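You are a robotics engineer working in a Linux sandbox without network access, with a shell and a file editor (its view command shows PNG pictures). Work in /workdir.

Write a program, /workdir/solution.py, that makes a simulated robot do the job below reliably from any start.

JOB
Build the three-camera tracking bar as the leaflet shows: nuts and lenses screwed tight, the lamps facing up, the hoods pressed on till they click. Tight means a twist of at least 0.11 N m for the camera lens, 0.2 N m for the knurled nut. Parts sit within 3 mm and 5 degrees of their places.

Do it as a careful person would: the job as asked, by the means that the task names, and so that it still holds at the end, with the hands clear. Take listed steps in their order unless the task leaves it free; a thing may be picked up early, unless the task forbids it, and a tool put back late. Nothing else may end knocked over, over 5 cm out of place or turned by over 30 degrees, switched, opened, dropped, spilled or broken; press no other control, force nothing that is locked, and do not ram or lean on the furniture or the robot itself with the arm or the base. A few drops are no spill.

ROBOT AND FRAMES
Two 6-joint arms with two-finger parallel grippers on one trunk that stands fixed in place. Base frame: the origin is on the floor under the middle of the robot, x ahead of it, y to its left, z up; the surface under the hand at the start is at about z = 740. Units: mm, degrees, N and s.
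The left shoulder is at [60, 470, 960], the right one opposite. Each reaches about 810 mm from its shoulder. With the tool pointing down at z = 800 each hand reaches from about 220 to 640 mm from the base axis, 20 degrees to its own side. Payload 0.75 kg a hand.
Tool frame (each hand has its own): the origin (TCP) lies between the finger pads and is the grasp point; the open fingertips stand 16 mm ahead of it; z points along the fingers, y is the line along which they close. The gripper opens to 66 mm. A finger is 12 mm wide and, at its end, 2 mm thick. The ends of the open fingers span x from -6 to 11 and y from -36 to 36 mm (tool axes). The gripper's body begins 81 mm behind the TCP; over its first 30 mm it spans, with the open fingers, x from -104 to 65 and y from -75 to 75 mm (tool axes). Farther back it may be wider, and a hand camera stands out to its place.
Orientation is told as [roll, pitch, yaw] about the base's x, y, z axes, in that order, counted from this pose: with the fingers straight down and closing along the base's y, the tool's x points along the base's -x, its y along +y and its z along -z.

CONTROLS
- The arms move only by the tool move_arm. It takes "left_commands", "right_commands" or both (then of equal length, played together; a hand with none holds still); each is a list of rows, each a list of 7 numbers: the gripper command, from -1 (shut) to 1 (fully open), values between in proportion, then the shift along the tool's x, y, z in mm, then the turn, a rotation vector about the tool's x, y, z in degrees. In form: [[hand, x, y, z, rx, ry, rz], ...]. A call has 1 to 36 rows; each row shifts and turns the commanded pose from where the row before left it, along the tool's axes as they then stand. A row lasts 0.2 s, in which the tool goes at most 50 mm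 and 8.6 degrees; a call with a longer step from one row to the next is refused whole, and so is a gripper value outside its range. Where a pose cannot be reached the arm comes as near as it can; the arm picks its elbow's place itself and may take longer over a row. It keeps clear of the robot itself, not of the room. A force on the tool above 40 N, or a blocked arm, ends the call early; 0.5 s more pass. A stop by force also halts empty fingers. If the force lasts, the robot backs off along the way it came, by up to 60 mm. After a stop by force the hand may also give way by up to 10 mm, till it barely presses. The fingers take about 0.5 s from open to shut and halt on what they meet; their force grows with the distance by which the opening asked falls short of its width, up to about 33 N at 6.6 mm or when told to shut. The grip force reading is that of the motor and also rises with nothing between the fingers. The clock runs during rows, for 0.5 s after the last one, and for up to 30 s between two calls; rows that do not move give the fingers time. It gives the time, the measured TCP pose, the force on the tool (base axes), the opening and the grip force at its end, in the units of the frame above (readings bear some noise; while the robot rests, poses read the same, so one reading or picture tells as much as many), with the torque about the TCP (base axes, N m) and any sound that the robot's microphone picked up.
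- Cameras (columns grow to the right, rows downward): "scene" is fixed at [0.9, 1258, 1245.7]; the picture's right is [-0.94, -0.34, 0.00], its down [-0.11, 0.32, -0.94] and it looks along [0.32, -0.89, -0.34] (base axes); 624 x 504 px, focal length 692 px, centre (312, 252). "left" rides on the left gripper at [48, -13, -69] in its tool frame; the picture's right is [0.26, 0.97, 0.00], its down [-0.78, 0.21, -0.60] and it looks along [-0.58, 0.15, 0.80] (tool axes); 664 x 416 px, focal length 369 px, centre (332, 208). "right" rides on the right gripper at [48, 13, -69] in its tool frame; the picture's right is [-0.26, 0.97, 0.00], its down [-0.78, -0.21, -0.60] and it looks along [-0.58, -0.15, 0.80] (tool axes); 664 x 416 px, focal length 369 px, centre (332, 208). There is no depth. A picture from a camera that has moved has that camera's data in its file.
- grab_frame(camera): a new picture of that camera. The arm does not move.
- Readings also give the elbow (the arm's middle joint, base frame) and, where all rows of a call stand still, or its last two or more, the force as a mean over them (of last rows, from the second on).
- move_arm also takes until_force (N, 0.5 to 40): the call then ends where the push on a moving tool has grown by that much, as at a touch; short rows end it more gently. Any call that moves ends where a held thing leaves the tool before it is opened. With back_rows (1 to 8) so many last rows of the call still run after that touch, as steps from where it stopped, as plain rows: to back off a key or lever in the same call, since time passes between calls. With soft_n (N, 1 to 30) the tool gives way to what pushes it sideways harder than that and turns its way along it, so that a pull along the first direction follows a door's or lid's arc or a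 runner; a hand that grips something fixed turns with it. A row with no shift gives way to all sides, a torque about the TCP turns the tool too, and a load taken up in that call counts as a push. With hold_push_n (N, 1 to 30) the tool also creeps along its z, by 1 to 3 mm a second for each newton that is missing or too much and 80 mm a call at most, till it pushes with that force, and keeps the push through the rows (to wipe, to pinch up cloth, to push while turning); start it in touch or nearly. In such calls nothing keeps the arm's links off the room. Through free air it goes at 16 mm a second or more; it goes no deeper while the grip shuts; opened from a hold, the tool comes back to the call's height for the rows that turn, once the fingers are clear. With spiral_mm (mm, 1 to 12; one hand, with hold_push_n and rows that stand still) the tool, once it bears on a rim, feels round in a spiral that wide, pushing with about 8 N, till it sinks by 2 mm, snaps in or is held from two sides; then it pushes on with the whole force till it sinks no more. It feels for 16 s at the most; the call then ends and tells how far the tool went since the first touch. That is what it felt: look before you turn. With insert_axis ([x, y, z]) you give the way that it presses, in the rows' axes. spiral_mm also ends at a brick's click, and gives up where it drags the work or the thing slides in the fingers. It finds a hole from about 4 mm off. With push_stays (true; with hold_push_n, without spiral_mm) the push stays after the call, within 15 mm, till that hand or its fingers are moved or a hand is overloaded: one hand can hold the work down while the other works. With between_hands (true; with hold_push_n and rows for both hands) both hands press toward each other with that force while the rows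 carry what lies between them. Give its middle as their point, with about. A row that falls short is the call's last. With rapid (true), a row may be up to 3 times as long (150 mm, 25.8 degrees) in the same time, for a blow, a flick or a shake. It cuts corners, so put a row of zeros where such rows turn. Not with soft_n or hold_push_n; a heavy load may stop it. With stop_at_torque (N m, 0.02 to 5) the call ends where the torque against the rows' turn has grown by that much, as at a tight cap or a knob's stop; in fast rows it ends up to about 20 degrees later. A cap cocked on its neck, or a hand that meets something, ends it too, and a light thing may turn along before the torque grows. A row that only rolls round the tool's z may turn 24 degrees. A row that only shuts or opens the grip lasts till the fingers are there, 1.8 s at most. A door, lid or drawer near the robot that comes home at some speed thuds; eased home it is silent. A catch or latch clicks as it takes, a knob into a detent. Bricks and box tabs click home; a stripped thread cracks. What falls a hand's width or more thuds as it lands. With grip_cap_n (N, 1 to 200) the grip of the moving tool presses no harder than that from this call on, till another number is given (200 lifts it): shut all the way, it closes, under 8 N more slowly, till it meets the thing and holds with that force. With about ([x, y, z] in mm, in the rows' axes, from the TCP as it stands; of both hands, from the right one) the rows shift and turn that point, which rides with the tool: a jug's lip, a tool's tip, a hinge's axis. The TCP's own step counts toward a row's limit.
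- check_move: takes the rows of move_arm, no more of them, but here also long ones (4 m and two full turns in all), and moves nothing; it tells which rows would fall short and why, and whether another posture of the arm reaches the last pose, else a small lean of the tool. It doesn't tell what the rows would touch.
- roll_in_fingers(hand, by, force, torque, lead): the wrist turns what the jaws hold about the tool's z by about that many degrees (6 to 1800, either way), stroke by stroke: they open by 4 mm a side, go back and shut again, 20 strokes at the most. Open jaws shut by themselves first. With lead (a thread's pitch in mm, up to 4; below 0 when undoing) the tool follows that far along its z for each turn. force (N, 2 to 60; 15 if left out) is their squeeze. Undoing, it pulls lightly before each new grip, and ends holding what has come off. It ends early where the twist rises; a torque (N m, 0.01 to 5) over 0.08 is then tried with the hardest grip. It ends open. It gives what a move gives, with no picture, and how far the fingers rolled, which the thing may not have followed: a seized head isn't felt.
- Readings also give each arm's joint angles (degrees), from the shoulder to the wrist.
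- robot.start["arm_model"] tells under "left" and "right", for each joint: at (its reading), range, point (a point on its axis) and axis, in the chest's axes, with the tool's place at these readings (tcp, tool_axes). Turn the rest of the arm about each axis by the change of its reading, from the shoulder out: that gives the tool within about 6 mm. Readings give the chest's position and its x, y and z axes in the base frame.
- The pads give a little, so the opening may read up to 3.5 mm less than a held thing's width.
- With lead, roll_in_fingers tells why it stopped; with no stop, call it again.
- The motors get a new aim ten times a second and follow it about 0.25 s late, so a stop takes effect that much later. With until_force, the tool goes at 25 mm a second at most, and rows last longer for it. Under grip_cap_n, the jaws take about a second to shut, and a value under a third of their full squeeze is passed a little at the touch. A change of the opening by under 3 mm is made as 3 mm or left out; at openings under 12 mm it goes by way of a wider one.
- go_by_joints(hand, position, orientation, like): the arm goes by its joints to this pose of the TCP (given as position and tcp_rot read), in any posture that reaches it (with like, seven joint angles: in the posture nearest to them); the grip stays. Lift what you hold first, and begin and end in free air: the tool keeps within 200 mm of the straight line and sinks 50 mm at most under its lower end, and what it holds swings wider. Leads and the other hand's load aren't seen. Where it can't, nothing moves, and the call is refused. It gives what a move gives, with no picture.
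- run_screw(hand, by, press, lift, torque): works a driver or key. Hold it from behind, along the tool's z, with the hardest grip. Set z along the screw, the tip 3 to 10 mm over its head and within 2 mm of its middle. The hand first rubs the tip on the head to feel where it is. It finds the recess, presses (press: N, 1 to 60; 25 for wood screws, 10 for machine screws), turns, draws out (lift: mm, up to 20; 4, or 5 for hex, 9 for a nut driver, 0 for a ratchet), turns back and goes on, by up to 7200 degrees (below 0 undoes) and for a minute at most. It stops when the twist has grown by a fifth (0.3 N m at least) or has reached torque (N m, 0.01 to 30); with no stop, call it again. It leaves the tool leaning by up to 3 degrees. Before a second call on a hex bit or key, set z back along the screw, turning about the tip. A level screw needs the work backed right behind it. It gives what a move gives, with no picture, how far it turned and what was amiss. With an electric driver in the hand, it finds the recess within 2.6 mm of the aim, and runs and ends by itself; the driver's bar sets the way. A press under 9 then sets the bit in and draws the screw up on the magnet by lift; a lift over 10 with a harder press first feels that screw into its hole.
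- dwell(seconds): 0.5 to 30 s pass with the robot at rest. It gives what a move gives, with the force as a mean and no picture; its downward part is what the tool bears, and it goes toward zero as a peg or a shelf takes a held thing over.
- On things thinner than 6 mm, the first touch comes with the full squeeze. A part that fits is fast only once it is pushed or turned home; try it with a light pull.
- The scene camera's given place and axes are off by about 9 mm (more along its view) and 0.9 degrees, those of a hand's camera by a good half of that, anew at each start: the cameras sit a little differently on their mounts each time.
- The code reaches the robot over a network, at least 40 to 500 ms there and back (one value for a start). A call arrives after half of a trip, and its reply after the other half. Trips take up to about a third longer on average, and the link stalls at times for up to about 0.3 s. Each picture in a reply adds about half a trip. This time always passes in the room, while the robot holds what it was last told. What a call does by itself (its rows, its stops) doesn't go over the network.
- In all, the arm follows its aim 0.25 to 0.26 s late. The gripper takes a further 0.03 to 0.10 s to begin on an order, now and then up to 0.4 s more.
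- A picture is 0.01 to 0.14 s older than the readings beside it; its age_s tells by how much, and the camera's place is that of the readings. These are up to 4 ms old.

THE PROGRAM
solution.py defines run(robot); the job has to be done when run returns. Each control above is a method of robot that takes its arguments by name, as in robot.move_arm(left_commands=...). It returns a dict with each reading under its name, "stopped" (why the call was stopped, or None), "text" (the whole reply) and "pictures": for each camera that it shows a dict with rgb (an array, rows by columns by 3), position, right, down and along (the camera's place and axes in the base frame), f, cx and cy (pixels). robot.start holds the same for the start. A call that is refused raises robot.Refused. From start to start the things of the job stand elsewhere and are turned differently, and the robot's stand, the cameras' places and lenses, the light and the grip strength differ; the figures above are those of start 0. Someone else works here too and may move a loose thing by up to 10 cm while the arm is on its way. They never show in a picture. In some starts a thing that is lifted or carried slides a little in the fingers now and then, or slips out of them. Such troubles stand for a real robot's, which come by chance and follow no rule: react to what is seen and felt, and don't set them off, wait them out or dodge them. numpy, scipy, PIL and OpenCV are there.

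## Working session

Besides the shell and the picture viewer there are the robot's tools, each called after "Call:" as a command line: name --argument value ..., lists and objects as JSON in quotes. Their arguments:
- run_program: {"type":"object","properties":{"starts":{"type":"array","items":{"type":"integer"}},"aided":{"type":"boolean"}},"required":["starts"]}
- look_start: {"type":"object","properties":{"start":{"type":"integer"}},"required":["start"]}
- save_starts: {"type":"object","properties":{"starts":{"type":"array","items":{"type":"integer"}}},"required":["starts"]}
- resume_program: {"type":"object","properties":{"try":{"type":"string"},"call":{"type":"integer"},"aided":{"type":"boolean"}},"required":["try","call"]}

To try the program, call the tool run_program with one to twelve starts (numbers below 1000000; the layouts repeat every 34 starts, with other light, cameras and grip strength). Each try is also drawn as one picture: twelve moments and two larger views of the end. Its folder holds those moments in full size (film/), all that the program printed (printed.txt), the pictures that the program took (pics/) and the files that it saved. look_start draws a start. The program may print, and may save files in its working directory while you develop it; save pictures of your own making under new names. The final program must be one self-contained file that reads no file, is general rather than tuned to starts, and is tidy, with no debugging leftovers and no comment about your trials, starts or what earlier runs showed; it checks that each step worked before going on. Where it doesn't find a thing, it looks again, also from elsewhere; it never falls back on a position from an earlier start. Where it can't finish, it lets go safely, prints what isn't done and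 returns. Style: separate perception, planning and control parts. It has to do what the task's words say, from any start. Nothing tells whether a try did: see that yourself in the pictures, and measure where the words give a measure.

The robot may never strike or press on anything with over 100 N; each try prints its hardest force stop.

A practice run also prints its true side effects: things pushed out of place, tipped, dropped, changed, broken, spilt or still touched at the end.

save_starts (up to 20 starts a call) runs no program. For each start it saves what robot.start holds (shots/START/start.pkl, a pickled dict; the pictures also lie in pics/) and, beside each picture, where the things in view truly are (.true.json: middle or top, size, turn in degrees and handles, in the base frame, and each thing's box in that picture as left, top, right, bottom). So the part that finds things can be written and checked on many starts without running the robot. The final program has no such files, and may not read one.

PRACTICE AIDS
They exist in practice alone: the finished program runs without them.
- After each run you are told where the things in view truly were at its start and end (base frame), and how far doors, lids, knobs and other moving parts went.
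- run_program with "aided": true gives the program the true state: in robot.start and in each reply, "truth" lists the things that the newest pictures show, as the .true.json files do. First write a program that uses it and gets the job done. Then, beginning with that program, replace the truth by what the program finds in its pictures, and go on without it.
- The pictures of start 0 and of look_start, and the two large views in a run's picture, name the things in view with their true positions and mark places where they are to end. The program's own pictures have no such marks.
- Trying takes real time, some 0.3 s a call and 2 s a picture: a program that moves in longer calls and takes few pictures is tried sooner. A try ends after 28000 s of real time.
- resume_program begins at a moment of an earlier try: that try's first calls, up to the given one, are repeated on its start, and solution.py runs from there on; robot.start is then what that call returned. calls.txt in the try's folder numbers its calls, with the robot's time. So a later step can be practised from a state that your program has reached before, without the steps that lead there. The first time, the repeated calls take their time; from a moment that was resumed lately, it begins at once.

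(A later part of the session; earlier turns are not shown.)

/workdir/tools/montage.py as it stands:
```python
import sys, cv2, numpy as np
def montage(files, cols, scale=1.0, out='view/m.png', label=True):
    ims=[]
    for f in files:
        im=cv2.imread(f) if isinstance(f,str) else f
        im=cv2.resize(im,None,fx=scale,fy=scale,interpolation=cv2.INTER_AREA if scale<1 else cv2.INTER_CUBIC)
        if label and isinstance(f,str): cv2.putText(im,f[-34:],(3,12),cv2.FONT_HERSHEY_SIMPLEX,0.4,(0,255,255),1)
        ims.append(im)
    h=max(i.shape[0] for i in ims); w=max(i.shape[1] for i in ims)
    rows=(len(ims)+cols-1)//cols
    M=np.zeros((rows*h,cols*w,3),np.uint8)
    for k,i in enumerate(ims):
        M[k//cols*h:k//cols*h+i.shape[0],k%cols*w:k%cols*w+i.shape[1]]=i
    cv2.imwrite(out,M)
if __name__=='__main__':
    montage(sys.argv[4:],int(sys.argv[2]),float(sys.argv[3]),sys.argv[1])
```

```bash
cd /workdir && ls runs/029_start2 runs/029_start2/state && sed -n 1,220p runs/029_start2/out.txt | cut -c1-230
```

```text
runs/029_start2:
calls.txt
d0025.jpg
d0028.jpg
d0031.jpg
d0033.jpg
d0036.jpg
d0038.jpg
d0041.jpg
d0044.jpg
d0047.jpg
d0056.jpg
d0058.jpg
d0063.jpg
d0069.jpg
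d0072.jpg
d0078.jpg
d0082.jpg
d0085.jpg
d0089.jpg
d0092.jpg
d0098.jpg
d0104.jpg
d0107.jpg
d0111.jpg
d0117.jpg
d0123.jpg
d0126.jpg
d0132.jpg
d0138.jpg
d0141.jpg
d0145.jpg
d0148.jpg
d0150.jpg
d0157.jpg
d0159.jpg
d0163.jpg
d0169.jpg
d0171.jpg
d0177.jpg
d0183.jpg
d0187.jpg
d0191.jpg
d0194.jpg
d0201.jpg
d0203.jpg
d0209.jpg
d0212.jpg
d0215.jpg
d0218.jpg
d0220.jpg
d0223.jpg
d0226.jpg
d0229.jpg
d0232.jpg
d0234.jpg
d0237.jpg
d0240.jpg
d0243.jpg
d0246.jpg
d0249.jpg
d0251.jpg
d0254.jpg
d0260.jpg
d0262.jpg
d0270.jpg
d0272.jpg
d0280.jpg
d0282.jpg
d0288.jpg
d0291.jpg
d0293.jpg
d0295.jpg
d0297.jpg
d0299.jpg
d0302.jpg
d0305.jpg
d0308.jpg
d0311.jpg
d0313.jpg
d0316.jpg
d0318.jpg
d0321.jpg
d0324.jpg
d0327.jpg
d0330.jpg
d0333.jpg
d0339.jpg
d0341.jpg
d0350.jpg
d0352.jpg
d0357.jpg
d0360.jpg
d0362.jpg
d0364.jpg
d0366.jpg
d0369.jpg
d0372.jpg
d0374.jpg
d0377.jpg
d0380.jpg
d0383.jpg
d0385.jpg
d0387.jpg
d0390.jpg
d0396.jpg
d0398.jpg
d0404.jpg
d0407.jpg
d0409.jpg
d0411.jpg
d0413.jpg
d0416.jpg
d0419.jpg
d0421.jpg
d0424.jpg
d0427.jpg
d0430.jpg
d0432.jpg
d0435.jpg
d0438.jpg
d0441.jpg
d0447.jpg
d0449.jpg
d0454.jpg
d0457.jpg
d0459.jpg
d0461.jpg
d0463.jpg
d0466.jpg
d0469.jpg
d0471.jpg
d0474.jpg
d0477.jpg
d0480.jpg
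d0482.jpg
d0484.jpg
d0487.jpg
d0493.jpg
d0495.jpg
d0500.jpg
d0503.jpg
d0505.jpg
d0507.jpg
d0509.jpg
d0512.jpg
d0515.jpg
d0518.jpg
d0521.jpg
d0523.jpg
d0526.jpg
d0528.jpg
d0531.jpg
d0534.jpg
d0537.jpg
d0540.jpg
d0543.jpg
d0549.jpg
d0551.jpg
d0557.jpg
d0560.jpg
d0562.jpg
d0564.jpg
d0566.jpg
d0568.jpg
d0571.jpg
d0573.jpg
d0576.jpg
d0582.jpg
d0584.jpg
d0590.jpg
d0593.jpg
d0595.jpg
d0597.jpg
d0599.jpg
d0601.jpg
d0604.jpg
d0607.jpg
d0610.jpg
d0612.jpg
d0615.jpg
d0617.jpg
d0620.jpg
d0623.jpg
d0629.jpg
d0631.jpg
d0636.jpg
d0639.jpg
d0641.jpg
d0643.jpg
d0645.jpg
d0648.jpg
d0651.jpg
d0653.jpg
d0656.jpg
d0659.jpg
d0662.jpg
d0664.jpg
d0666.jpg
d0669.jpg
d0675.jpg
d0677.jpg
d0683.jpg
d0686.jpg
d0688.jpg
d0690.jpg
d0693.jpg
d0696.jpg
d0702.jpg
d0704.jpg
d0708.jpg
d0711.jpg
d0713.jpg
d0715.jpg
d0717.jpg
d0719.jpg
d0722.jpg
d0725.jpg
d0728.jpg
d0731.jpg
d0734.jpg
d0736.jpg
d0738.jpg
d0741.jpg
d0747.jpg
d0749.jpg
d0755.jpg
d0758.jpg
d0760.jpg
d0762.jpg
d0764.jpg
d0767.jpg
d0770.jpg
d0772.jpg
d0775.jpg
d0778.jpg
d0781.jpg
d0783.jpg
d0785.jpg
d0788.jpg
d0794.jpg
d0796.jpg
d0804.jpg
d0806.jpg
d0810.jpg
d0812.jpg
d0815.jpg
d0817.jpg
d0819.jpg
d0821.jpg
d0823.jpg
d0826.jpg
d0829.jpg
d0832.jpg
d0834.jpg
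d0837.jpg
d0840.jpg
d0843.jpg
d0849.jpg
d0851.jpg
d0857.jpg
d0860.jpg
d0862.jpg
d0864.jpg
d0866.jpg
d0868.jpg
d0871.jpg
d0873.jpg
d0876.jpg
d0882.jpg
d0884.jpg
d0893.jpg
d0895.jpg
d0900.jpg
d0902.jpg
d0905.jpg
d0907.jpg
d0909.jpg
d0911.jpg
d0914.jpg
d0917.jpg
d0919.jpg
d0922.jpg
d0925.jpg
d0928.jpg
d0930.jpg
d0932.jpg
d0935.jpg
d0941.jpg
d0943.jpg
d0951.jpg
d0953.jpg
d0961.jpg
d0963.jpg
d0969.jpg
d0972.jpg
d0974.jpg
d0976.jpg
d0978.jpg
d0981.jpg
d0984.jpg
d0987.jpg
d0989.jpg
d0992.jpg
d0995.jpg
d0998.jpg
d1001.jpg
d1003.jpg
d1006.jpg
d1012.jpg
d1014.jpg
d1023.jpg
d1025.jpg
d1031.jpg
d1034.jpg
d1036.jpg
d1038.jpg
d1040.jpg
d1043.jpg
d1046.jpg
d1048.jpg
d1051.jpg
d1054.jpg
d1057.jpg
d1059.jpg
d1061.jpg
d1064.jpg
d1070.jpg
d1072.jpg
d1081.jpg
d1083.jpg
d1089.jpg
d1092.jpg
d1094.jpg
d1096.jpg
d1098.jpg
d1100.jpg
d1103.jpg
d1105.jpg
d1108.jpg
d1114.jpg
d1116.jpg
d1125.jpg
d1127.jpg
d1133.jpg
d1136.jpg
d1138.jpg
d1140.jpg
d1142.jpg
d1144.jpg
d1147.jpg
d1150.jpg
d1156.jpg
film
film.png
out.txt
pics
printed.txt
solution.py
state

runs/029_start2/state:
1001.pkl
1003.pkl
1012.pkl
1023.pkl
1032.pkl
1034.pkl
1036.pkl
1038.pkl
104.pkl
1040.pkl
1043.pkl
1046.pkl
1048.pkl
1051.pkl
1054.pkl
1057.pkl
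1059.pkl
1061.pkl
1070.pkl
1081.pkl
1090.pkl
1092.pkl
1094.pkl
1096.pkl
1098.pkl
1100.pkl
1103.pkl
1105.pkl
1114.pkl
1125.pkl
1134.pkl
1136.pkl
1138.pkl
1140.pkl
1142.pkl
1144.pkl
1147.pkl
145.pkl
148.pkl
157.pkl
169.pkl
191.pkl
201.pkl
210.pkl
212.pkl
215.pkl
218.pkl
22.pkl
220.pkl
223.pkl
226.pkl
229.pkl
232.pkl
234.pkl
237.pkl
240.pkl
243.pkl
246.pkl
249.pkl
25.pkl
251.pkl
260.pkl
270.pkl
28.pkl
280.pkl
289.pkl
291.pkl
293.pkl
295.pkl
297.pkl
299.pkl
302.pkl
305.pkl
308.pkl
31.pkl
311.pkl
313.pkl
316.pkl
318.pkl
321.pkl
324.pkl
327.pkl
33.pkl
330.pkl
339.pkl
350.pkl
358.pkl
36.pkl
360.pkl
362.pkl
364.pkl
366.pkl
369.pkl
372.pkl
374.pkl
377.pkl
38.pkl
380.pkl
383.pkl
385.pkl
387.pkl
396.pkl
405.pkl
407.pkl
409.pkl
41.pkl
411.pkl
413.pkl
416.pkl
419.pkl
421.pkl
424.pkl
427.pkl
430.pkl
432.pkl
435.pkl
438.pkl
44.pkl
447.pkl
455.pkl
457.pkl
459.pkl
461.pkl
463.pkl
466.pkl
469.pkl
471.pkl
474.pkl
477.pkl
480.pkl
482.pkl
484.pkl
493.pkl
501.pkl
503.pkl
505.pkl
507.pkl
509.pkl
512.pkl
515.pkl
518.pkl
521.pkl
523.pkl
526.pkl
528.pkl
531.pkl
534.pkl
537.pkl
540.pkl
549.pkl
558.pkl
56.pkl
560.pkl
562.pkl
564.pkl
566.pkl
568.pkl
571.pkl
573.pkl
582.pkl
591.pkl
593.pkl
595.pkl
597.pkl
599.pkl
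601.pkl
604.pkl
607.pkl
610.pkl
612.pkl
615.pkl
617.pkl
620.pkl
629.pkl
637.pkl
639.pkl
641.pkl
643.pkl
645.pkl
648.pkl
651.pkl
653.pkl
656.pkl
659.pkl
662.pkl
664.pkl
666.pkl
675.pkl
684.pkl
686.pkl
688.pkl
69.pkl
690.pkl
693.pkl
702.pkl
709.pkl
711.pkl
713.pkl
715.pkl
717.pkl
719.pkl
722.pkl
725.pkl
728.pkl
731.pkl
734.pkl
736.pkl
738.pkl
747.pkl
756.pkl
758.pkl
760.pkl
762.pkl
764.pkl
767.pkl
770.pkl
772.pkl
775.pkl
778.pkl
781.pkl
783.pkl
785.pkl
794.pkl
804.pkl
813.pkl
815.pkl
817.pkl
819.pkl
821.pkl
823.pkl
826.pkl
829.pkl
832.pkl
834.pkl
837.pkl
840.pkl
849.pkl
858.pkl
860.pkl
862.pkl
864.pkl
866.pkl
868.pkl
871.pkl
873.pkl
882.pkl
89.pkl
893.pkl
903.pkl
905.pkl
907.pkl
909.pkl
911.pkl
914.pkl
917.pkl
919.pkl
922.pkl
925.pkl
928.pkl
930.pkl
932.pkl
941.pkl
951.pkl
961.pkl
970.pkl
972.pkl
974.pkl
976.pkl
978.pkl
981.pkl
984.pkl
987.pkl
989.pkl
992.pkl
995.pkl
998.pkl
    + new chassis s0.00 [452.9 -53.  747.1] y84.8 t0.0 |T [455.0, -57.0, 770.0] y-95.0 t0
    + new cover s0.00 [552.8 -46.7 754.8] y89.8 t0.1 |T [555.0, -50.0, 758.0] y-90.0 t0
    + new lens s0.00 [462.4 211.9 753.3] y37.0 t90.0 |T [465.0, 208.0, 754.0] y37.0 t90
    + new lens s0.00 [533.1 228.5 753.6] y105.5 t90.0 |T [535.0, 225.0, 754.0] y106.0 t90
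    + new camera s0.00 [459.8 286.3 759. ] y41.3 t0.0 |T [462.0, 283.0, 758.0] y131.0 t0
    + new nut s0.00 [626.2 136.4 748. ] y0.7 t0.0 |T [631.0, 133.0, 748.0] y-100.0 t0
    + new camera s0.00 [671.4 206.  757.9] y1.9 t0.1 |T [675.0, 205.0, 758.0] y-179.0 t0
    + new ring s0.00 [ 314.6 -158.5  744.8] y5.6 t0.0 |T [314.0, -165.0, 745.0] y-58.0 t0
    + new hood s0.00 [ 402.7 -310.3  757.1] y1.3 t0.1 |T [404.0, -314.0, 758.0] y-93.0 t0
    + new hood s0.00 [ 508.3 -338.9  757. ] y-2.2 t0.1 |T [509.0, -342.0, 758.0] y-46.0 t0
    + new nut s0.00 [311.5  89.6 748.2] y-7.1 t0.0 |T [311.0, 89.0, 748.0] y1.0 t0
cal left 3 [(734, 1.0, 0), (312, 1.0, 0), (293, 0.98, 0), (494, 1.0, 0), (576, 0.98, 0)] [-0.7  0.1 -0.3  0.9  0.8 -7.9] [-0.7 -3.7 -8.4]
cal right 3 [(555, 0.99, 0), (400, 0.95, 0), (277, 0.96, 0), (488, 1.0, 0), (677, 0.92, 0)] [-1.5  0.2 -0.8  4.7  0.7 -1.4] [-2.4 -0.1  1.9]
== call 22 t 43 real 61 step camera x3 missing ['hood', 'lamp ring', 'lens', 'camera']
    look 25 l 
== call 25 t 58 real 75 step camera x3 missing ['hood', 'lamp ring', 'lens', 'camera']
    + new hood s0.00 [ 377.3 -422.7  758.3] y4.4 t0.1 |T [378.0, -428.0, 758.0] y-35.0 t0
    + new ring s0.00 [ 494.8 -536.   744.8] y0.0 t0.0 |T [495.0, -541.0, 745.0] y177.0 t0
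    look 28 r 
== call 28 t 64 real 81 step camera x3 missing ['lamp ring', 'lens', 'camera']
    + new lens s0.00 [343.6 430.4 753.8] y-119.6 t90.0 |T [346.0, 429.0, 754.0] y-119.0 t90
    + new camera s0.00 [280.9 220.5 757.8] y-0.4 t0.1 |T [283.0, 220.0, 758.0] y180.0 t0
    look 31 l 
== call 31 t 69 real 88 step camera x3 missing ['lamp ring']
    look 33 l 
== call 33 t 73 real 93 step camera x3 missing ['lamp ring']
    look 36 r 
== call 36 t 80 real 100 step camera x3 missing ['lamp ring']
    look 38 r 
== call 38 t 84 real 103 step camera x3 missing ['lamp ring']
    look 41 l 
== call 41 t 90 real 111 step camera x3 missing ['lamp ring']
    + new ring s0.00 [ 319.8 -292.9  744.9] y1.1 t0.0 |T [320.0, -294.0, 745.0] y-156.0 t0
    look 44 r 
== call 44 t 98 real 119 step camera x3 missing []
  MOVE left chassis [453.1 -52.9 747.5] lean 0 twist 0.0 yaw -5 -> drag [437.  -40.  747.5] yaw 0
    look 47 l chassis s0.91 [454.9 -54.2 747.7] y84.9 t0.2 |T [455.0, -57.0, 770.0] y-95.0 t0
      settle 2 calls [ 1.8  0.8 -0.5]
    taken open 40.7 off [-1.1  0.3  0.4] F [ 9.6 -6.2  4.2]
    look 56 l chassis s0.91 [438.1 -45.9 747.6] y89.6 t0.2 |T [438.0, -48.0, 770.0] y-90.0 t0
== call 56 t 122 real 149 step camera x3 missing []
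  MOVE left camera [280.9 220.5 757.8] lean 0 twist 0 yaw -90 -> down [280.9  -0.  758.5] yaw -60
    look 58 l camera s0.90 [284.8 222.3 758.6] y-0.2 t0.1 |T [283.0, 220.0, 758.0] y180.0 t0
      settle 1 calls [-0.2  0.4 -0.1]
    taken open 33.1 off [-0.1 -0.5  0.4] F [0.  3.  1.7]
    look 63 l camera s0.92 [280.5   1.7 779.5] y30.4 t0.9 |T [278.0, -1.0, 778.0] y-150.0 t0
      press 3 [ 44.7 158.3   0.6] -> [ 44.5 158.1   0.6] F [-0.6  1.7 13. ]
    look 69 l camera s0.92 [280.9   0.7 759.9] y30.8 t0.2 |T [279.0, -2.0, 758.0] y-149.0 t0
== call 69 t 149 real 178 step camera x3 missing []
  MOVE right camera [280.9   0.7 759.9] lean 0 twist 0 yaw 31 -> ('slot', -160.0) [ 438.4 -205.3  768.9] yaw -0
    look 72 r camera s0.86 [279.2   0.6 758.5] y30.6 t0.2 |T [279.0, -2.0, 758.0] y-149.0 t0
      settle 2 calls [-1.5 -1.4 -3.4]
    taken open 33.1 off [ 2.4 -0.3  3.3] F [ 3.9 10.7  1. ]
    look 78 r chassis s0.85 [438.9 -45.1 748.3] y89.5 t0.3 |T [438.0, -48.0, 770.0] y-90.0 t0 ; camera s0.95 [ 437.  -203.9  795. ] y-0.7 t1.0 |T [436.0, -207.0, 794.0] y180.0 t1
         rel [-158.6    0.7   35.4] tilt 1.0 yaw -0.14 T [-159.     0.6] 35.0 held [ 1.1  0.3 28.4] open 33.1
      settle 3 calls [-0.2  0.2 -0.4]
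    look 82 r chassis s0.80 [438.8 -45.1 748.2] y89.6 t0.3 |T [438.0, -48.0, 770.0] y-90.0 t0 ; camera s0.95 [ 437.7 -205.1  785. ] y-0.7 t0.5 |T [437.0, -208.0, 784.0] y179.0 t1
         rel [-160.1    0.1   25.5] tilt 0.4 yaw -0.26 T [-160.    -0.2] 26.0 held [ 1.1  0.3 28.3] open 33.1
      press 4 [-159.5   -0.    10.9] -> [-159.5   -0.1   10.8] F [ 3.2  1.8 10.8]
    look 85 r chassis s0.80 [439.1 -45.2 748.2] y89.5 t0.3 |T [438.0, -48.0, 770.0] y-90.0 t0 ; camera s0.92 [ 438.1 -204.8  770.2] y-0.6 t0.3 |T [437.0, -208.0, 769.0] y180.0 t0
         rel [-159.6   -0.3   10.7] tilt 0.6 yaw -0.10 T [-160.    -0.3] 11.0 held [ 0.9  0.4 28.3] open 33.1
    look 89 r chassis s0.87 [438.7 -45.1 748.3] y89.5 t0.2 |T [438.0, -48.0, 770.0] y-90.0 t0 ; camera s0.93 [ 437.3 -204.6  771.1] y-0.6 t0.1 |T [437.0, -208.0, 769.0] y180.0 t0
         rel [-159.6    0.1   12. ] tilt 0.3 yaw -0.12 T [-160.    -0.3] 11.0
== call 89 t 187 real 222 step camera x3 missing []
== call 89 t 187 real 222 step camera x2 missing []
  MOVE left camera [458.5 282.7 759.1] lean 0 twist 0 yaw -49 -> down [325.9  -0.  758.5] yaw -60
    look 92 l camera s0.93 [461.1 286.3 759.1] y41.4 t0.3 |T [462.0, 283.0, 758.0] y131.0 t0
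      settle 2 calls [ 1.   0.2 -0.3]
    taken open 33.1 off [-1.1  1.9 -0. ] F [ 2.  -1.2  0.2]
    look 98 l camera s0.97 [329.8   2.3 779.7] y29.1 t0.9 |T [328.0, -1.0, 779.0] y119.0 t1
      press 3 [ 46.1 114.6   1.4] -> [ 46.1 114.6   1.4] F [ 1.5 -5.  10. ]
    look 104 l camera s0.89 [325.4   2.6 759.9] y30.1 t0.4 |T [324.0, -1.0, 758.0] y120.0 t0
== call 104 t 216 real 252 step camera x2 missing []
  MOVE right camera [325.4   2.6 759.9] lean 0 twist 0 yaw 30 -> ('slot', 0.0) [439.5 -45.  769.5] yaw -0
    look 107 r camera s0.91 [324.1   2.  758.6] y29.7 t0.2 |T [324.0, -1.0, 758.0] y120.0 t0
      settle 0 calls [ 0.1  0.8 -1.1]
    taken open 33.1 off [-0.4  0.4  1.5] F [-1.9 -3.4  4.9]
    look 111 r chassis s0.84 [438.7 -45.1 747.7] y89.6 t0.0 |T [438.0, -48.0, 770.0] y-90.0 t0 ; camera s0.95 [438.  -46.3 787.2] y-0.4 t0.5 |T [437.0, -50.0, 787.0] y90.0 t1
         rel [-1.4  0.8 28.5] tilt 0.6 yaw 0.04 T [-2.  1.] 28.0 held [ 3.5  0.4 30. ] open 33.1
      settle 5 calls [-0.4 -0.5 -1.4]
    look 117 r chassis s0.83 [438.6 -45.1 747.6] y89.6 t0.0 |T [438.0, -48.0, 770.0] y-90.0 t0 ; camera s0.96 [438.4 -45.5 783.4] y-0.2 t0.3 |T [438.0, -49.0, 783.0] y90.0 t1
         rel [-0.5  0.2 24.8] tilt 0.4 yaw 0.18 T [-1. -0.] 24.0 held [ 3.5  0.5 30. ] open 33.1
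      press 4 [ 2.  -3.1 20.1] -> [ 2.1 -3.3 20.1] F [-2.1 -2.   4.7]
      wiggle 1.5 -> [ 2.  -4.8 19.6] F [6.5 8.8 7. ]
      wiggle 2.5 -> [ 1.2 -7.8 19.9] F [0.6 1.2 5. ]
      wiggle 3.5 -> [ 1.  -9.2 19.9] F [-4.1 -5.4  3.7]
    look 123 r chassis s0.82 [438.8 -45.5 747.5] y89.8 t0.3 |T [438.0, -48.0, 770.0] y-90.0 t0 ; camera s0.97 [447.7 -44.3 778.5] y-1.7 t1.5 |T [447.0, -48.0, 778.0] y88.0 t1
         rel [ 1.4 -9.4 19.9] tilt 1.3 yaw -1.54 T [ 0. -9.] 19.0 held [ 3.4  0.6 29.9] open 33.1
    look 126 r chassis s0.90 [438.5 -45.4 747.6] y89.7 t0.3 |T [438.0, -48.0, 770.0] y-90.0 t0 ; camera s0.93 [450.8 -41.  789.6] y-1.7 t2.4 |T [450.0, -44.0, 789.0] y88.0 t2
         rel [  4.9 -13.   31. ] tilt 2.1 yaw -1.39 T [  4.1 -12. ] 30.0 held [ 3.4  0.6 30. ] open 33.1
      settle 5 calls [ 0.6 -0.8  0.2]
    look 132 r chassis s0.83 [438.6 -45.4 747.7] y89.6 t0.1 |T [438.0, -48.0, 770.0] y-90.0 t0 ; camera s0.96 [439.4 -46.3 784.6] y-0.0 t0.7 |T [439.0, -50.0, 784.0] y90.0 t1
         rel [-0.9 -1.  25.9] tilt 0.7 yaw 0.36 T [-2. -1.] 25.0 held [ 3.5  0.7 30. ] open 33.1
      settle 5 calls [ 0.   0.7 -2.2]
    look 138 r chassis s0.84 [438.4 -45.2 747.5] y89.6 t0.1 |T [438.0, -48.0, 770.0] y-90.0 t0 ; camera s0.95 [438.6 -44.8 782.2] y-0.3 t0.2 |T [438.0, -48.0, 782.0] y89.0 t1
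         rel [ 0.6 -0.2 23.7] tilt 0.2 yaw 0.07 T [0. 0.] 23.0 held [ 3.5  0.8 30. ] open 33.1
      press 4 [ 0.2  0.4 11.6] -> [ 0.1  0.4 11.5] F [-6.2 -7.2  6.5]
    look 141 r chassis s0.95 [438.8 -45.6 747.5] y89.6 t0.3 |T [438.0, -48.0, 770.0] y-90.0 t0 ; camera s0.92 [438.2 -45.1 770.1] y-0.3 t0.7 |T [438.0, -48.0, 770.0] y90.0 t1
         rel [ 0.2  0.6 11.6] tilt 0.9 yaw 0.12 T [0. 0.] 11.0 held [ 3.3  0.7 30. ] open 33.1
    look 145 r chassis s0.86 [438.  -45.2 747.4] y89.6 t0.0 |T [438.0, -48.0, 770.0] y-90.0 t0 ; camera s0.98 [437.5 -44.9 770.4] y-0.3 t0.1 |T [438.0, -48.0, 769.0] y90.0 t0
         rel [ 0.3  0.5 12. ] tilt 0.1 yaw 0.07 T [0. 0.] 11.0
== call 145 t 291 real 357 step camera x2 missing []
== call 145 t 291 real 357 step camera x1 missing []
  MOVE left camera [671.4 206.  757.9] lean 40 twist 0 yaw 2 -> down [580.9 320.  758.5] yaw 0
    - gone camera(stale) s0.00 [671.4 206.  757.9] y1.9 t0.1 |T [742.0, 223.0, 758.0] y178.0 t0
    + new camera s0.00 [732.4 226.7 758.4] y4.8 t0.1 |T [742.0, 223.0, 758.0] y178.0 t0
    look 148 l camera(stale) s0.00 [671.4 206.  757.9] y1.9 t0.1 |T [742.0, 223.0, 758.0] y178.0 t0
  SETBACK <run_path>.Setback: the camera is not seen where it should be
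== call 148 t 301 real 369 step camera x1 missing []
  MOVE left camera [732.4 226.7 758.4] lean 50 twist -15 yaw -10 -> drag [673.3 216.1 758.4] yaw -10
    look 150 l camera s0.85 [740.1 229.8 757.1] y-1.1 t0.2 |T [742.0, 223.0, 758.0] y178.0 t0
      settle 0 calls [ 0.6  0.5 -1.1]
    taken open 33.1 off [-0.   1.8  1.4] F [-12.7   5.8   4.9]
    look 157 l camera s0.66 [677.2 215.9 757.7] y-3.6 t0.1 |T [674.0, 210.0, 758.0] y169.0 t0
== call 157 t 317 real 389 step camera x1 missing []
  MOVE left camera [677.2 215.9 757.7] lean 40 twist 0 yaw -4 -> down [580.9 320.  758.5] yaw 0
    look 159 l camera s0.99 [675.5 215.3 756.3] y-11.0 t0.3 |T [674.0, 210.0, 758.0] y169.0 t0
      settle 0 calls [0.9 0.1 0.8]
    taken open 33.1 off [-1.3  0.6  0.2] F [-10.3   4.9   2.9]
    look 163 l camera(stale) s0.00 [581.6 318.1 780. ] y-0.3 t0.7 |T [580.0, 313.0, 782.0] y179.0 t1
      press 3 [ 366.5 -141.7    3.9] -> [ 366.2 -138.     0.7] F [ 0.6 -0.1  0.5]
    look 169 l camera s1.00 [577.6 320.6 757.6] y-0.7 t0.4 |T [575.0, 315.0, 758.0] y179.0 t0
== call 169 t 339 real 417 step camera x1 missing []
  MOVE left camera [577.6 320.6 757.6] lean 0 twist 0 yaw -1 -> ('slot', 160.0) [439.1 114.8 769.4] yaw -0
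    look 171 l camera s0.92 [573.3 318.  758.6] y-1.2 t0.1 |T [575.0, 315.0, 758.0] y179.0 t0
      settle 2 calls [-0.5 -0.6 -1.4]
    taken open 33.1 off [-1.   0.2  0.9] F [-0.2 -0.1  0.4]
    look 177 l chassis s0.86 [438.  -45.8 747.9] y89.5 t0.1 |T [438.0, -48.0, 770.0] y-90.0 t0 ; camera s0.98 [438.9 116.5 792.8] y-0.5 t0.8 |T [439.0, 114.0, 792.0] y179.0 t1
         rel [162.6   0.5  33.6] tilt 0.7 yaw -0.06 T [162.    0.3] 34.0 held [ 3.2 -0.2 29.9] open 33.1
      settle 5 calls [ 0.4 -0.  -0.3]
    look 183 l chassis s0.82 [437.7 -45.9 748.2] y89.5 t0.1 |T [438.0, -48.0, 770.0] y-90.0 t0 ; camera s0.97 [439.8 113.7 784.6] y-0.6 t0.0 |T [440.0, 112.0, 784.0] y179.0 t0
         rel [159.6  -0.5  25.3] tilt 0.1 yaw -0.11 T [160.   -0.5] 25.0 held [ 3.3 -0.3 29.8] open 33.1
      press 4 [158.5  -1.1  18.7] -> [160.2   0.7  14.4] F [-0.1  0.8  3.5]
      wiggle 1.5 -> [160.3   1.4  11.1] F [ 0.5 -0.5  3. ]
    look 187 l chassis s0.81 [437.3 -45.7 747.9] y89.6 t0.3 |T [437.0, -48.0, 770.0] y-90.0 t0 ; camera s0.95 [438.  114.3 770.1] y-0.9 t0.2 |T [438.0, 112.0, 769.0] y179.0 t0
         rel [160.    0.5  10.6] tilt 0.2 yaw -0.51 T [160.    0.1] 11.0 held [ 3.2 -0.3 29.9] open 33.1
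    look 191 l chassis s0.94 [437.3 -45.5 748.2] y89.7 t0.1 |T [437.0, -48.0, 770.0] y-90.0 t0 ; camera s0.98 [437.6 114.4 771. ] y-0.8 t0.0 |T [438.0, 112.0, 769.0] y179.0 t0
         rel [159.9   0.6  11.9] tilt 0.2 yaw -0.49 T [160.   -0.1] 11.0
== call 191 t 382 real 478 step camera x1 missing []
== call 191 t 382 real 478 step cover x1 missing []
  MOVE right cover [555.2 -47.6 754.9] lean 0 twist 0.0 yaw -0 -> drag [527.3 -60.  754.9] yaw -0
    look 194 r cover s0.95 [555.5 -47.1 756.3] y90.0 t0.2 |T [555.0, -50.0, 758.0] y-90.0 t0
      settle 0 calls [ 0.5 -0.5  2.4]
    taken open 28.6 off [-0.8 -0.5 -2. ] F [8.1 3.6 6.5]
    look 201 r cover s0.92 [533.  -58.5 757.4] y88.8 t0.1 |T [532.0, -62.0, 758.0] y-91.0 t0
== call 201 t 403 real 504 step cover x1 missing []
  MOVE right cover [533.  -58.5 757.4] lean 20 twist 0 yaw 89 -> ('slot', 0) [437.3 -45.5 768.2] yaw 90
    look 203 r cover s0.94 [533.7 -59.4 756.8] y88.9 t0.1 |T [532.0, -62.0, 758.0] y-91.0 t0
      settle 2 calls [-0.   0.9 -0.8]
    taken open 57.8 off [-0.6 -0.4  1.4] F [-14.5 -10.5   2.3]
    look 209 r chassis lost ; cover s0.84 [500.4 -49.9 812. ] y89.6 t0.8 |T [499.0, -52.0, 814.0] y-90.0 t1
  SETBACK <run_path>.Setback: the chassis is not seen where it should be
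== call 210 t 421 real 526 step cover x1 missing ['chassis']
    look 212 r cover s0.93 [ 309.7 -107.5  963.3] y23.6 t33.5 |T [311.0, -111.0, 964.0] y-157.0 t33
== call 212 t 425 real 534 step cover x1 missing ['chassis']
    look 215 l 
== call 215 t 433 real 547 step cover x1 missing ['chassis']
    look 218 r cover s0.84 [ 305.1 -127.   955.3] y82.5 t35.4 |T [305.0, -129.0, 956.0] y-98.0 t35
== call 218 t 441 real 560 step cover x1 missing ['chassis']
    look 220 r cover s0.94 [ 351.7 -123.   944.1] y14.0 t14.6 |T [352.0, -127.0, 945.0] y-166.0 t14
== call 220 t 445 real 567 step cover x1 missing ['chassis']
    look 223 l 
== call 223 t 453 real 579 step cover x1 missing ['chassis']
    look 226 r cover s0.97 [ 527.1 -530.5  953.2] y21.9 t34.5 |T [528.0, -534.0, 952.0] y-158.0 t34
== call 226 t 460 real 589 step cover x1 missing ['chassis']
    look 229 l 
== call 229 t 467 real 601 step cover x1 missing ['chassis']
    look 232 r cover s0.91 [ 316.3 -258.6  957.8] y7.2 t33.4 |T [318.0, -263.0, 958.0] y-173.0 t33
== call 232 t 474 real 610 step cover x1 missing ['chassis']
    look 234 r cover s0.97 [309.8 -46.8 942.6] y92.1 t15.1 |T [309.0, -49.0, 944.0] y-88.0 t15
== call 234 t 478 real 617 step cover x1 missing ['chassis']
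    look 237 l 
== call 237 t 484 real 628 step cover x1 missing ['chassis']
    look 240 r cover s0.87 [ 529.1 -401.   950.5] y37.5 t35.1 |T [530.0, -403.0, 950.0] y-143.0 t35
== call 240 t 490 real 637 step cover x1 missing ['chassis']
    look 243 l 
== call 243 t 497 real 648 step cover x1 missing ['chassis']
    look 246 r cover s0.81 [ 307.3 -403.2  956.9] y42.5 t34.4 |T [309.0, -406.0, 956.0] y-138.0 t34
== call 246 t 505 real 660 step cover x1 missing ['chassis']
    look 249 l 
== call 249 t 512 real 671 step cover x1 missing ['chassis']
    + new chassis s0.84 [437.5 -44.3 746.6] y89.7 t0.1 |T [437.0, -48.0, 770.0] y-90.0 t0
    look 251 l 
== call 251 t 517 real 680 step cover x1 missing []
    look 254 r cover s0.98 [533.8 -65.2 773.7] y88.8 t1.2 |T [532.0, -67.0, 775.0] y-91.0 t1
      press 3 [-12.9 -96.7  -1.2] -> [-12.  -97.2  -1.4] F [-14.1 -10.5  13.6]
    look 260 r cover s0.94 [537.6 -57.5 757.1] y88.5 t0.1 |T [536.0, -60.0, 758.0] y-91.0 t0
== call 260 t 535 real 711 step cover x1 missing []
  MOVE right cover [537.6 -57.5 757.1] lean 0 twist 0.0 yaw -1 -> drag [529.3 -60.  757.1] yaw -0
    look 262 r cover s0.95 [536.8 -56.5 757.4] y88.4 t0.1 |T [536.0, -60.0, 758.0] y-91.0 t0
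      settle 1 calls [-0.8  0.2 -0.3]
    taken open 28.6 off [ 0.8 -0.1  0.4] F [-1.3 -2.4  3.5]
    look 270 r cover s0.96 [534.2 -57.6 757.8] y89.4 t0.2 |T [534.0, -61.0, 758.0] y-91.0 t0
== call 270 t 556 real 740 step cover x1 missing []
  MOVE right cover [534.2 -57.6 757.8] lean 0 twist 0.0 yaw -1 -> drag [529.3 -60.  757.8] yaw -0
    look 272 r cover s0.94 [534.2 -57.7 757.8] y89.4 t0.2 |T [534.0, -61.0, 758.0] y-91.0 t0
      settle 1 calls [ 0.1 -0.2  0.6]
    taken open 28.6 off [ 0.2 -0.4 -0.3] F [-4.7 -2.1  3.2]
    look 280 r cover s0.93 [531.8 -58.6 757.6] y89.5 t0.2 |T [531.0, -62.0, 758.0] y-90.0 t0
== call 280 t 573 real 764 step cover x1 missing []
  MOVE right cover [531.8 -58.6 757.6] lean 20 twist 0 yaw 89 -> ('slot', 0) [439.3 -44.7 769.2] yaw 90
    look 282 r cover s0.95 [532.7 -59.8 756.8] y89.6 t0.1 |T [531.0, -62.0, 758.0] y-90.0 t0
      settle 2 calls [ -1.4  -2.  -11.3]
    taken open 57.8 off [6.8 1.3 8.8] F [4.4 4.  0.3]
    look 288 r chassis lost ; cover s0.84 [499.  -48.5 816.5] y90.0 t1.1 |T [497.0, -51.0, 818.0] y-90.0 t1
  SETBACK <run_path>.Setback: the chassis is not seen where it should be
== call 289 t 591 real 788 step cover x1 missing ['chassis']
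    look 291 r cover s0.96 [ 317.3 -106.2  968. ] y23.4 t33.8 |T [319.0, -110.0, 968.0] y-157.0 t33
== call 291 t 595 real 797 step cover x1 missing ['chassis']
    look 293 r cover s0.95 [249.5   2.  957.5] y32.5 t14.4 |T [250.0, -1.0, 960.0] y-148.0 t14
== call 293 t 598 real 803 step cover x1 missing ['chassis']
    look 295 r cover s0.88 [ 355.1 -119.7  952.6] y13.7 t14.6 |T [356.0, -124.0, 954.0] y-166.0 t14
== call 295 t 601 real 809 step cover x1 missing ['chassis']
    look 297 r cover s0.84 [ 305.1 -115.3  966.9] y83.3 t34.3 |T [305.0, -117.0, 967.0] y-97.0 t34
== call 297 t 605 real 817 step cover x1 missing ['chassis']
    look 299 r cover s0.78 [ 468.3 -113.5  952. ] y6.8 t15.2 |T [469.0, -117.0, 953.0] y-173.0 t15
== call 299 t 609 real 825 step cover x1 missing ['chassis']
    look 302 l 
== call 302 t 617 real 839 step cover x1 missing ['chassis']
    look 305 r cover s0.98 [ 436.2 -400.1  960.7] y-20.8 t35.3 |T [437.0, -405.0, 960.0] y159.0 t35
```

```bash
cd /workdir && ls start0/pics; cat runs/029_start2/calls.txt | sed -n 1,12p | cut -c1-200; ls runs | tail -40 | tr '\n' ' '
```

```text
000_left.json
000_left.png
000_right.json
000_right.png
000_scene.json
000_scene.png
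1 3.3 s move_arm
2 5.2 s move_arm
3 5.3 s grab_frame
4 8.5 s move_arm
5 8.6 s grab_frame
6 13.2 s move_arm
7 13.4 s grab_frame
8 16.4 s move_arm
9 16.5 s grab_frame
10 20.8 s move_arm
11 21.0 s grab_frame
12 25.4 s move_arm
005_start0 006_start1 006_start2 006_start3 006_start4 006_start5 006_start6 007_start1 007_start4 008_start1 009_start1 010_start1 011_start1 012_start1 013_start1 014_start1 015_start1 016_start0 017_start0 018_start0 019_start0 020_start0 021_start0 022_start0 023_start0 024_start0 025_start0 026_start0 027_start14 027_start16 027_start2 027_start21 027_start3 027_start34 027_start5 027_start9 028_start0 028_start2 029_start0 029_start2 
```

```bash
cd /workdir && python tools/montage.py view/m.png 2 1.0 runs/029_start2/d0203.jpg runs/029_start2/d0209.jpg runs/029_start2/d0117.jpg runs/029_start2/d0191.jpg; grep -n "look.*chassis" runs/029_start0/out.txt | head -20 | cut -c1-220
```

```text
34:    look 42 l chassis lost ; camera(stale) s0.00 [423.8 -42.8 782.7] y-0.9 t2.1 |T [422.0, -45.0, 782.0] y-91.0 t2
56:    look 70 l chassis lost ; camera(stale) s0.00 [422.2 -42.9 784.7] y-1.0 t1.8 |T [420.0, -46.0, 785.0] y-92.0 t2
74:    look 94 l chassis s0.94 [425.6 109.1 748.2] y89.4 t0.1 |T [424.0, 107.0, 770.0] y-91.0 t0 ; camera(stale) s0.00 [421.2 -46.5 783.6] y-0.8 t2.0 |T [420.0, -49.0, 783.0] y-91.0 t2
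86:    look 109 l chassis lost ; camera(stale) s0.00 [422.8 -43.2 782.7] y-1.1 t2.1 |T [421.0, -46.0, 783.0] y-91.0 t2
116:    look 145 l chassis lost ; camera(stale) s0.00 [423.7 -43.1 782.1] y-0.8 t2.2 |T [422.0, -47.0, 782.0] y-91.0 t2
186:    look 220 l chassis s0.94 [425.4 109.2 748. ] y89.4 t0.3 |T [424.0, 107.0, 770.0] y-91.0 t0 ; camera(stale) s0.00 [422.8 -46.1 784.5] y-0.5 t2.2 |T [421.0, -50.0, 784.0] y-90.0 t2
198:    look 236 l chassis lost ; camera(stale) s0.00 [419.6 -41.6 779.1] y-1.3 t2.8 |T [418.0, -44.0, 779.0] y-91.0 t3
218:    look 261 l chassis s0.87 [425.6 109.2 748.1] y89.4 t0.2 |T [424.0, 107.0, 770.0] y-91.0 t0 ; camera(stale) s0.00 [424.8 -44.7 783.8] y-0.7 t1.7 |T [423.0, -48.0, 783.0] y-91.0 t2
232:    look 278 l chassis lost ; camera(stale) s0.00 [424.4 -45.7 780.4] y-0.7 t2.1 |T [423.0, -49.0, 780.0] y-91.0 t2
252:    look 301 l chassis lost ; camera(stale) s0.00 [422.7 -43.1 780.3] y-0.9 t2.5 |T [421.0, -46.0, 781.0] y-91.0 t2
272:    look 326 l chassis lost ; camera(stale) s0.00 [419.4 -42.5 778.7] y-1.2 t2.4 |T [418.0, -46.0, 779.0] y-91.0 t2
292:    look 349 l chassis s0.79 [425.4 109.  747.9] y89.5 t0.1 |T [424.0, 107.0, 770.0] y-91.0 t0 ; camera(stale) s0.00 [420.4 -46.4 789.9] y-1.3 t1.5 |T [419.0, -49.0, 790.0] y-91.0 t1
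304:    look 365 l chassis lost ; camera(stale) s0.00 [423.9 -42.4 781.7] y-0.9 t2.3 |T [422.0, -46.0, 781.0] y-91.0 t2
326:    look 393 l chassis lost ; camera(stale) s0.00 [422.3 -45.  780. ] y-0.8 t2.5 |T [420.0, -48.0, 780.0] y-90.0 t3
346:    look 418 l chassis lost ; camera(stale) s0.00 [416.8 -43.  780.7] y-1.4 t2.3 |T [415.0, -46.0, 781.0] y-91.0 t2
366:    look 442 l chassis s0.93 [425.6 109.  748.1] y89.4 t0.3 |T [424.0, 107.0, 770.0] y-91.0 t0 ; camera(stale) s0.00 [422.  -44.7 783.1] y-1.1 t2.0 |T [420.0, -48.0, 783.0] y-90.0 t2
378:    look 459 l chassis lost ; camera(stale) s0.00 [425.7 -44.3 782.5] y-0.6 t1.9 |T [424.0, -48.0, 783.0] y-90.0 t2
398:    look 484 l chassis lost ; camera(stale) s0.00 [420.7 -44.  782.8] y-0.9 t2.0 |T [419.0, -47.0, 783.0] y-90.0 t2
418:    look 509 l chassis lost ; camera(stale) s0.00 [421.7 -44.4 781.2] y-0.7 t1.9 |T [420.0, -48.0, 782.0] y-91.0 t2
438:    look 532 l chassis s0.83 [425.6 109.1 747.9] y89.4 t0.2 |T [424.0, 107.0, 770.0] y-91.0 t0 ; camera(stale) s0.00 [421.7 -45.7 787.6] y-0.9 t1.2 |T [420.0, -48.0, 788.0] y-90.0 t1
```

View /workdir/view/m.png

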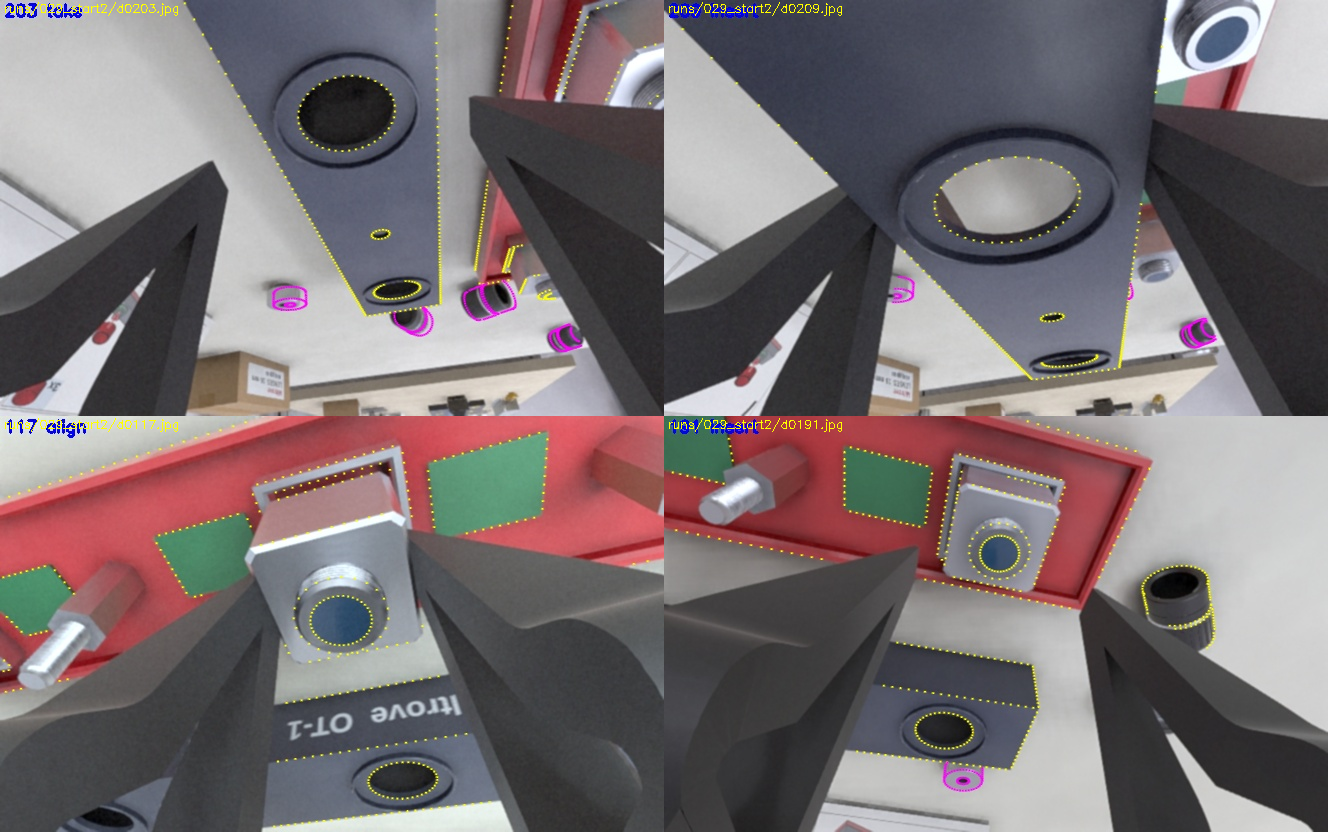

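```bash
cd /workdir && cat runs/016_start0/solution.py | cut -c1-220 | head -90; cat runs/016_start0/printed.txt | cut -c1-200 | tail -40; ls runs/016_start0 | head -40 | tr '\n' ' '
```

```text
import sys; sys.path.insert(0,'/workdir/dev')
from exp import *
def run(robot):
    robot=Rec(robot)
    try:
        rig=setup(robot);L,R=rig.arms;a=L
        place_camera(rig,L,first(rig,'camera',(404,374)),160);place_camera(rig,L,first(rig,'camera',(615,406)),0);say('calls',len(robot.log))
        P=along(first(rig,'cover'))
        held=pick(a,'cover',P,hand_axes(heading(P[:3,0])-180,25),(0,0,29),58,up=40)
        C=rig.chassis;G=C@shift(0,0,11)@inverse(held);go(a,moved(G,32*Z),clear=860)
        go(R,view_pose(R,carry(C,(-90,0,35)),230,40,20))
        for up in(24,23,23):
            pic=R.look();Q=sight(pic,'cover',a.pose@held,3,1,1);Cs=sight(pic,'chassis',C,3,1,hid=[('cover',Q)]);shot(pic,'obs',(SH['cover'],Q),(SH['chassis'],Cs,(SH['cover'],Q)))
            rel=inverse(Cs)@Q;say('rel',rel[:3,3],np.degrees(rotvec_of(rel[:3,:3])));G=a.pose@inverse(held@inverse(rel)@shift(0,0,11)) if 0 else (a.pose@held@inverse(rel))@shift(0,0,11)@inverse(held)
            a.settle(moved(G,up*Z))
        for d in(12,0,-8):
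            tell(a.follow(a.line(moved(G,d*Z),speed=4)),a.side);say(d,step_of(inverse(G)@a.pose))
        pic=R.look();shot(pic,'down');a.set_grip(66);a.glide(moved(a.pose,60*Z));park(R);pic=a.look();say(truths(robot,'cover'),truths(robot,'chassis'));say('calls',len(robot.log))
    finally: robot.save()
cal.pkl calls.txt d001.jpg d002.jpg d003.jpg d004.jpg d005.jpg d006.jpg d007.jpg d008.jpg d009.jpg d010.jpg d011.jpg d012.jpg film film.png log.pkl out.txt pics printed.txt solution.py 
```

```bash
cd /workdir && python tools/montage.py view/m.png 2 1.0 runs/029_start0/d0042.jpg runs/029_start0/d0094.jpg; sed -n 26,36p runs/029_start0/out.txt | cut -c1-220
```

```text
== call 32 t 69 real 85 step camera x3 missing ['lens']
    + new lens s0.00 [327.  533.  754.4] y178.8 t90.0 |T [327.0, 534.0, 754.0] y178.0 t90
    look 35 l 
== call 35 t 75 real 92 step camera x3 missing []
  MOVE left camera [404.2 372.9 758.2] lean 20 twist 0 yaw -39 -> ('slot', -160.0) [421.7 -51.7 769.9] yaw -91
    look 37 l camera s0.94 [405.6 373.8 757.7] y51.4 t0.2 |T [404.0, 374.0, 758.0] y-39.0 t0
      settle 1 calls [-0.2 -0.4  0.1]
    taken open 33.0 off [-1.3  0.3 -0. ] F [-3.2  0.5  0.7]
    look 42 l chassis lost ; camera(stale) s0.00 [423.8 -42.8 782.7] y-0.9 t2.1 |T [422.0, -45.0, 782.0] y-91.0 t2
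  SETBACK <run_path>.Setback: the chassis is not seen where it should be
== call 43 t 94 real 112 step camera x3 missing ['chassis']
```

View /workdir/view/m.png

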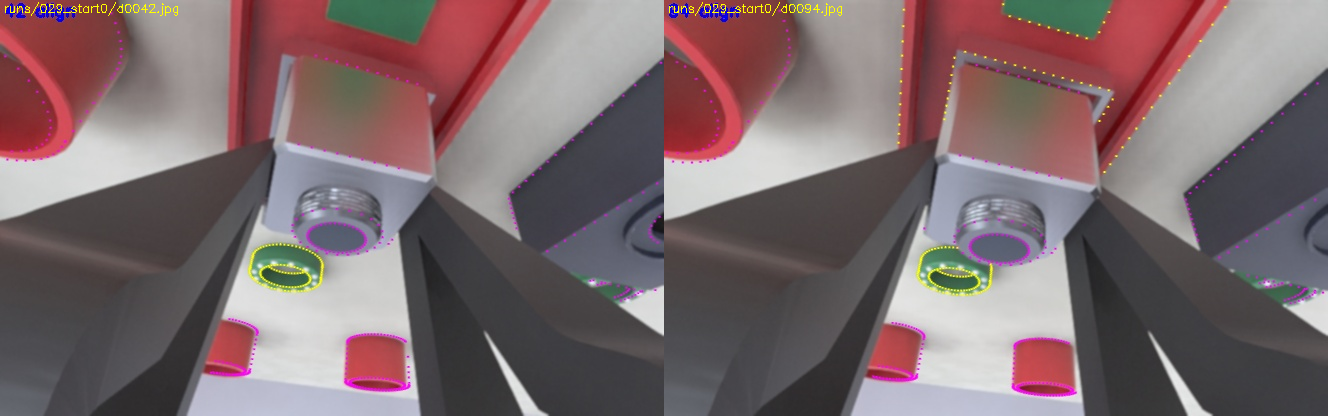

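```bash
cd /workdir && python tools/montage.py view/m.png 2 1.0 runs/016_start0/d008.jpg runs/016_start0/d009.jpg runs/016_start0/d011.jpg runs/016_start0/d012.jpg; tail -22 runs/016_start0/out.txt | cut -c1-200
```

```text
  sight cover 0.94 223 d [ 2.95  1.84 -0.39] [ 0.08  0.07 -0.1 ]
  at grasp [-0.24  0.45  1.79]
    reply None | 114.8 [544.5, 120.9, 768.9] F [-1.3, 1.6, 3.4] M [0.19, 0.36, -0.35] open 57.6 33.3 []
  sight cover 0.92 198 d [ 0.68 -1.43  0.36] [-0.7  -0.13  0.  ]
  held [11.12  0.65 24.7 ] [-0.41  0.   -0.91] open 57.6
  sight cover 0.78 248 d [ 0.25  2.2  -0.42] [ 0.14  0.47 -0.11]
  sight chassis 0.96 139 d [-0.37  0.44  0.31] [ 0.06  0.03 -0.09]
rel [-0.04 -2.73 50.59] [-0.87  0.12  0.37]
  sight cover 0.75 248 d [-0.11  2.38 -0.22] [ 0.12  0.47 -0.17]
  sight chassis 0.97 37 d [-0.14  0.   -0.02] [ 0.01 -0.   -0.19]
rel [ 1.44 -0.74 33.28] [-0.3  -0.12 -0.15]
  sight cover 0.77 243 d [ 0.13  2.14 -0.06] [ 0.11  0.45 -0.06]
  sight chassis 1.0 36 d [ 0.02 -0.    0.  ] [ 0.01 -0.   -0.19]
rel [ 0.11  1.57 33.19] [ 0.33  0.27 -0.03]
    reply None | 155.4 [423.6, 105.8, 790.7] F [-4.1, 3.5, -1.0] M [0.07, 0.09, -0.01] open 57.6 32.5 []
12 [-5.7  -1.1  -9.58  0.   -0.   -0.  ]
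    reply None | 157.5 [424.4, 107.0, 779.9] F [-8.4, 5.3, 2.3] M [0.29, 0.1, 0.08] open 57.6 33.0 []
0 [-0.07 -0.44 -0.24  0.01  0.   -0.01]
    reply None | 159.6 [425.8, 106.3, 779.8] F [-3.5, 7.6, 15.4] M [0.38, 0.47, -0.09] open 57.6 32.9 []
-8 [-0.63  0.96  0.14  0.01 -0.01 -0.01]
[{'name': 'tracker cover', 'centre': [425.0, 106.0, 769.0], 'size': [410.0, 58.0, 36.0], 'yaw': 89.0, 'tilt': 0, 'foot_top_z': [751.0, 787.0]}] [{'name': 'tracker chassis', 'centre': [424.0, 107.0, 77
calls 92
```

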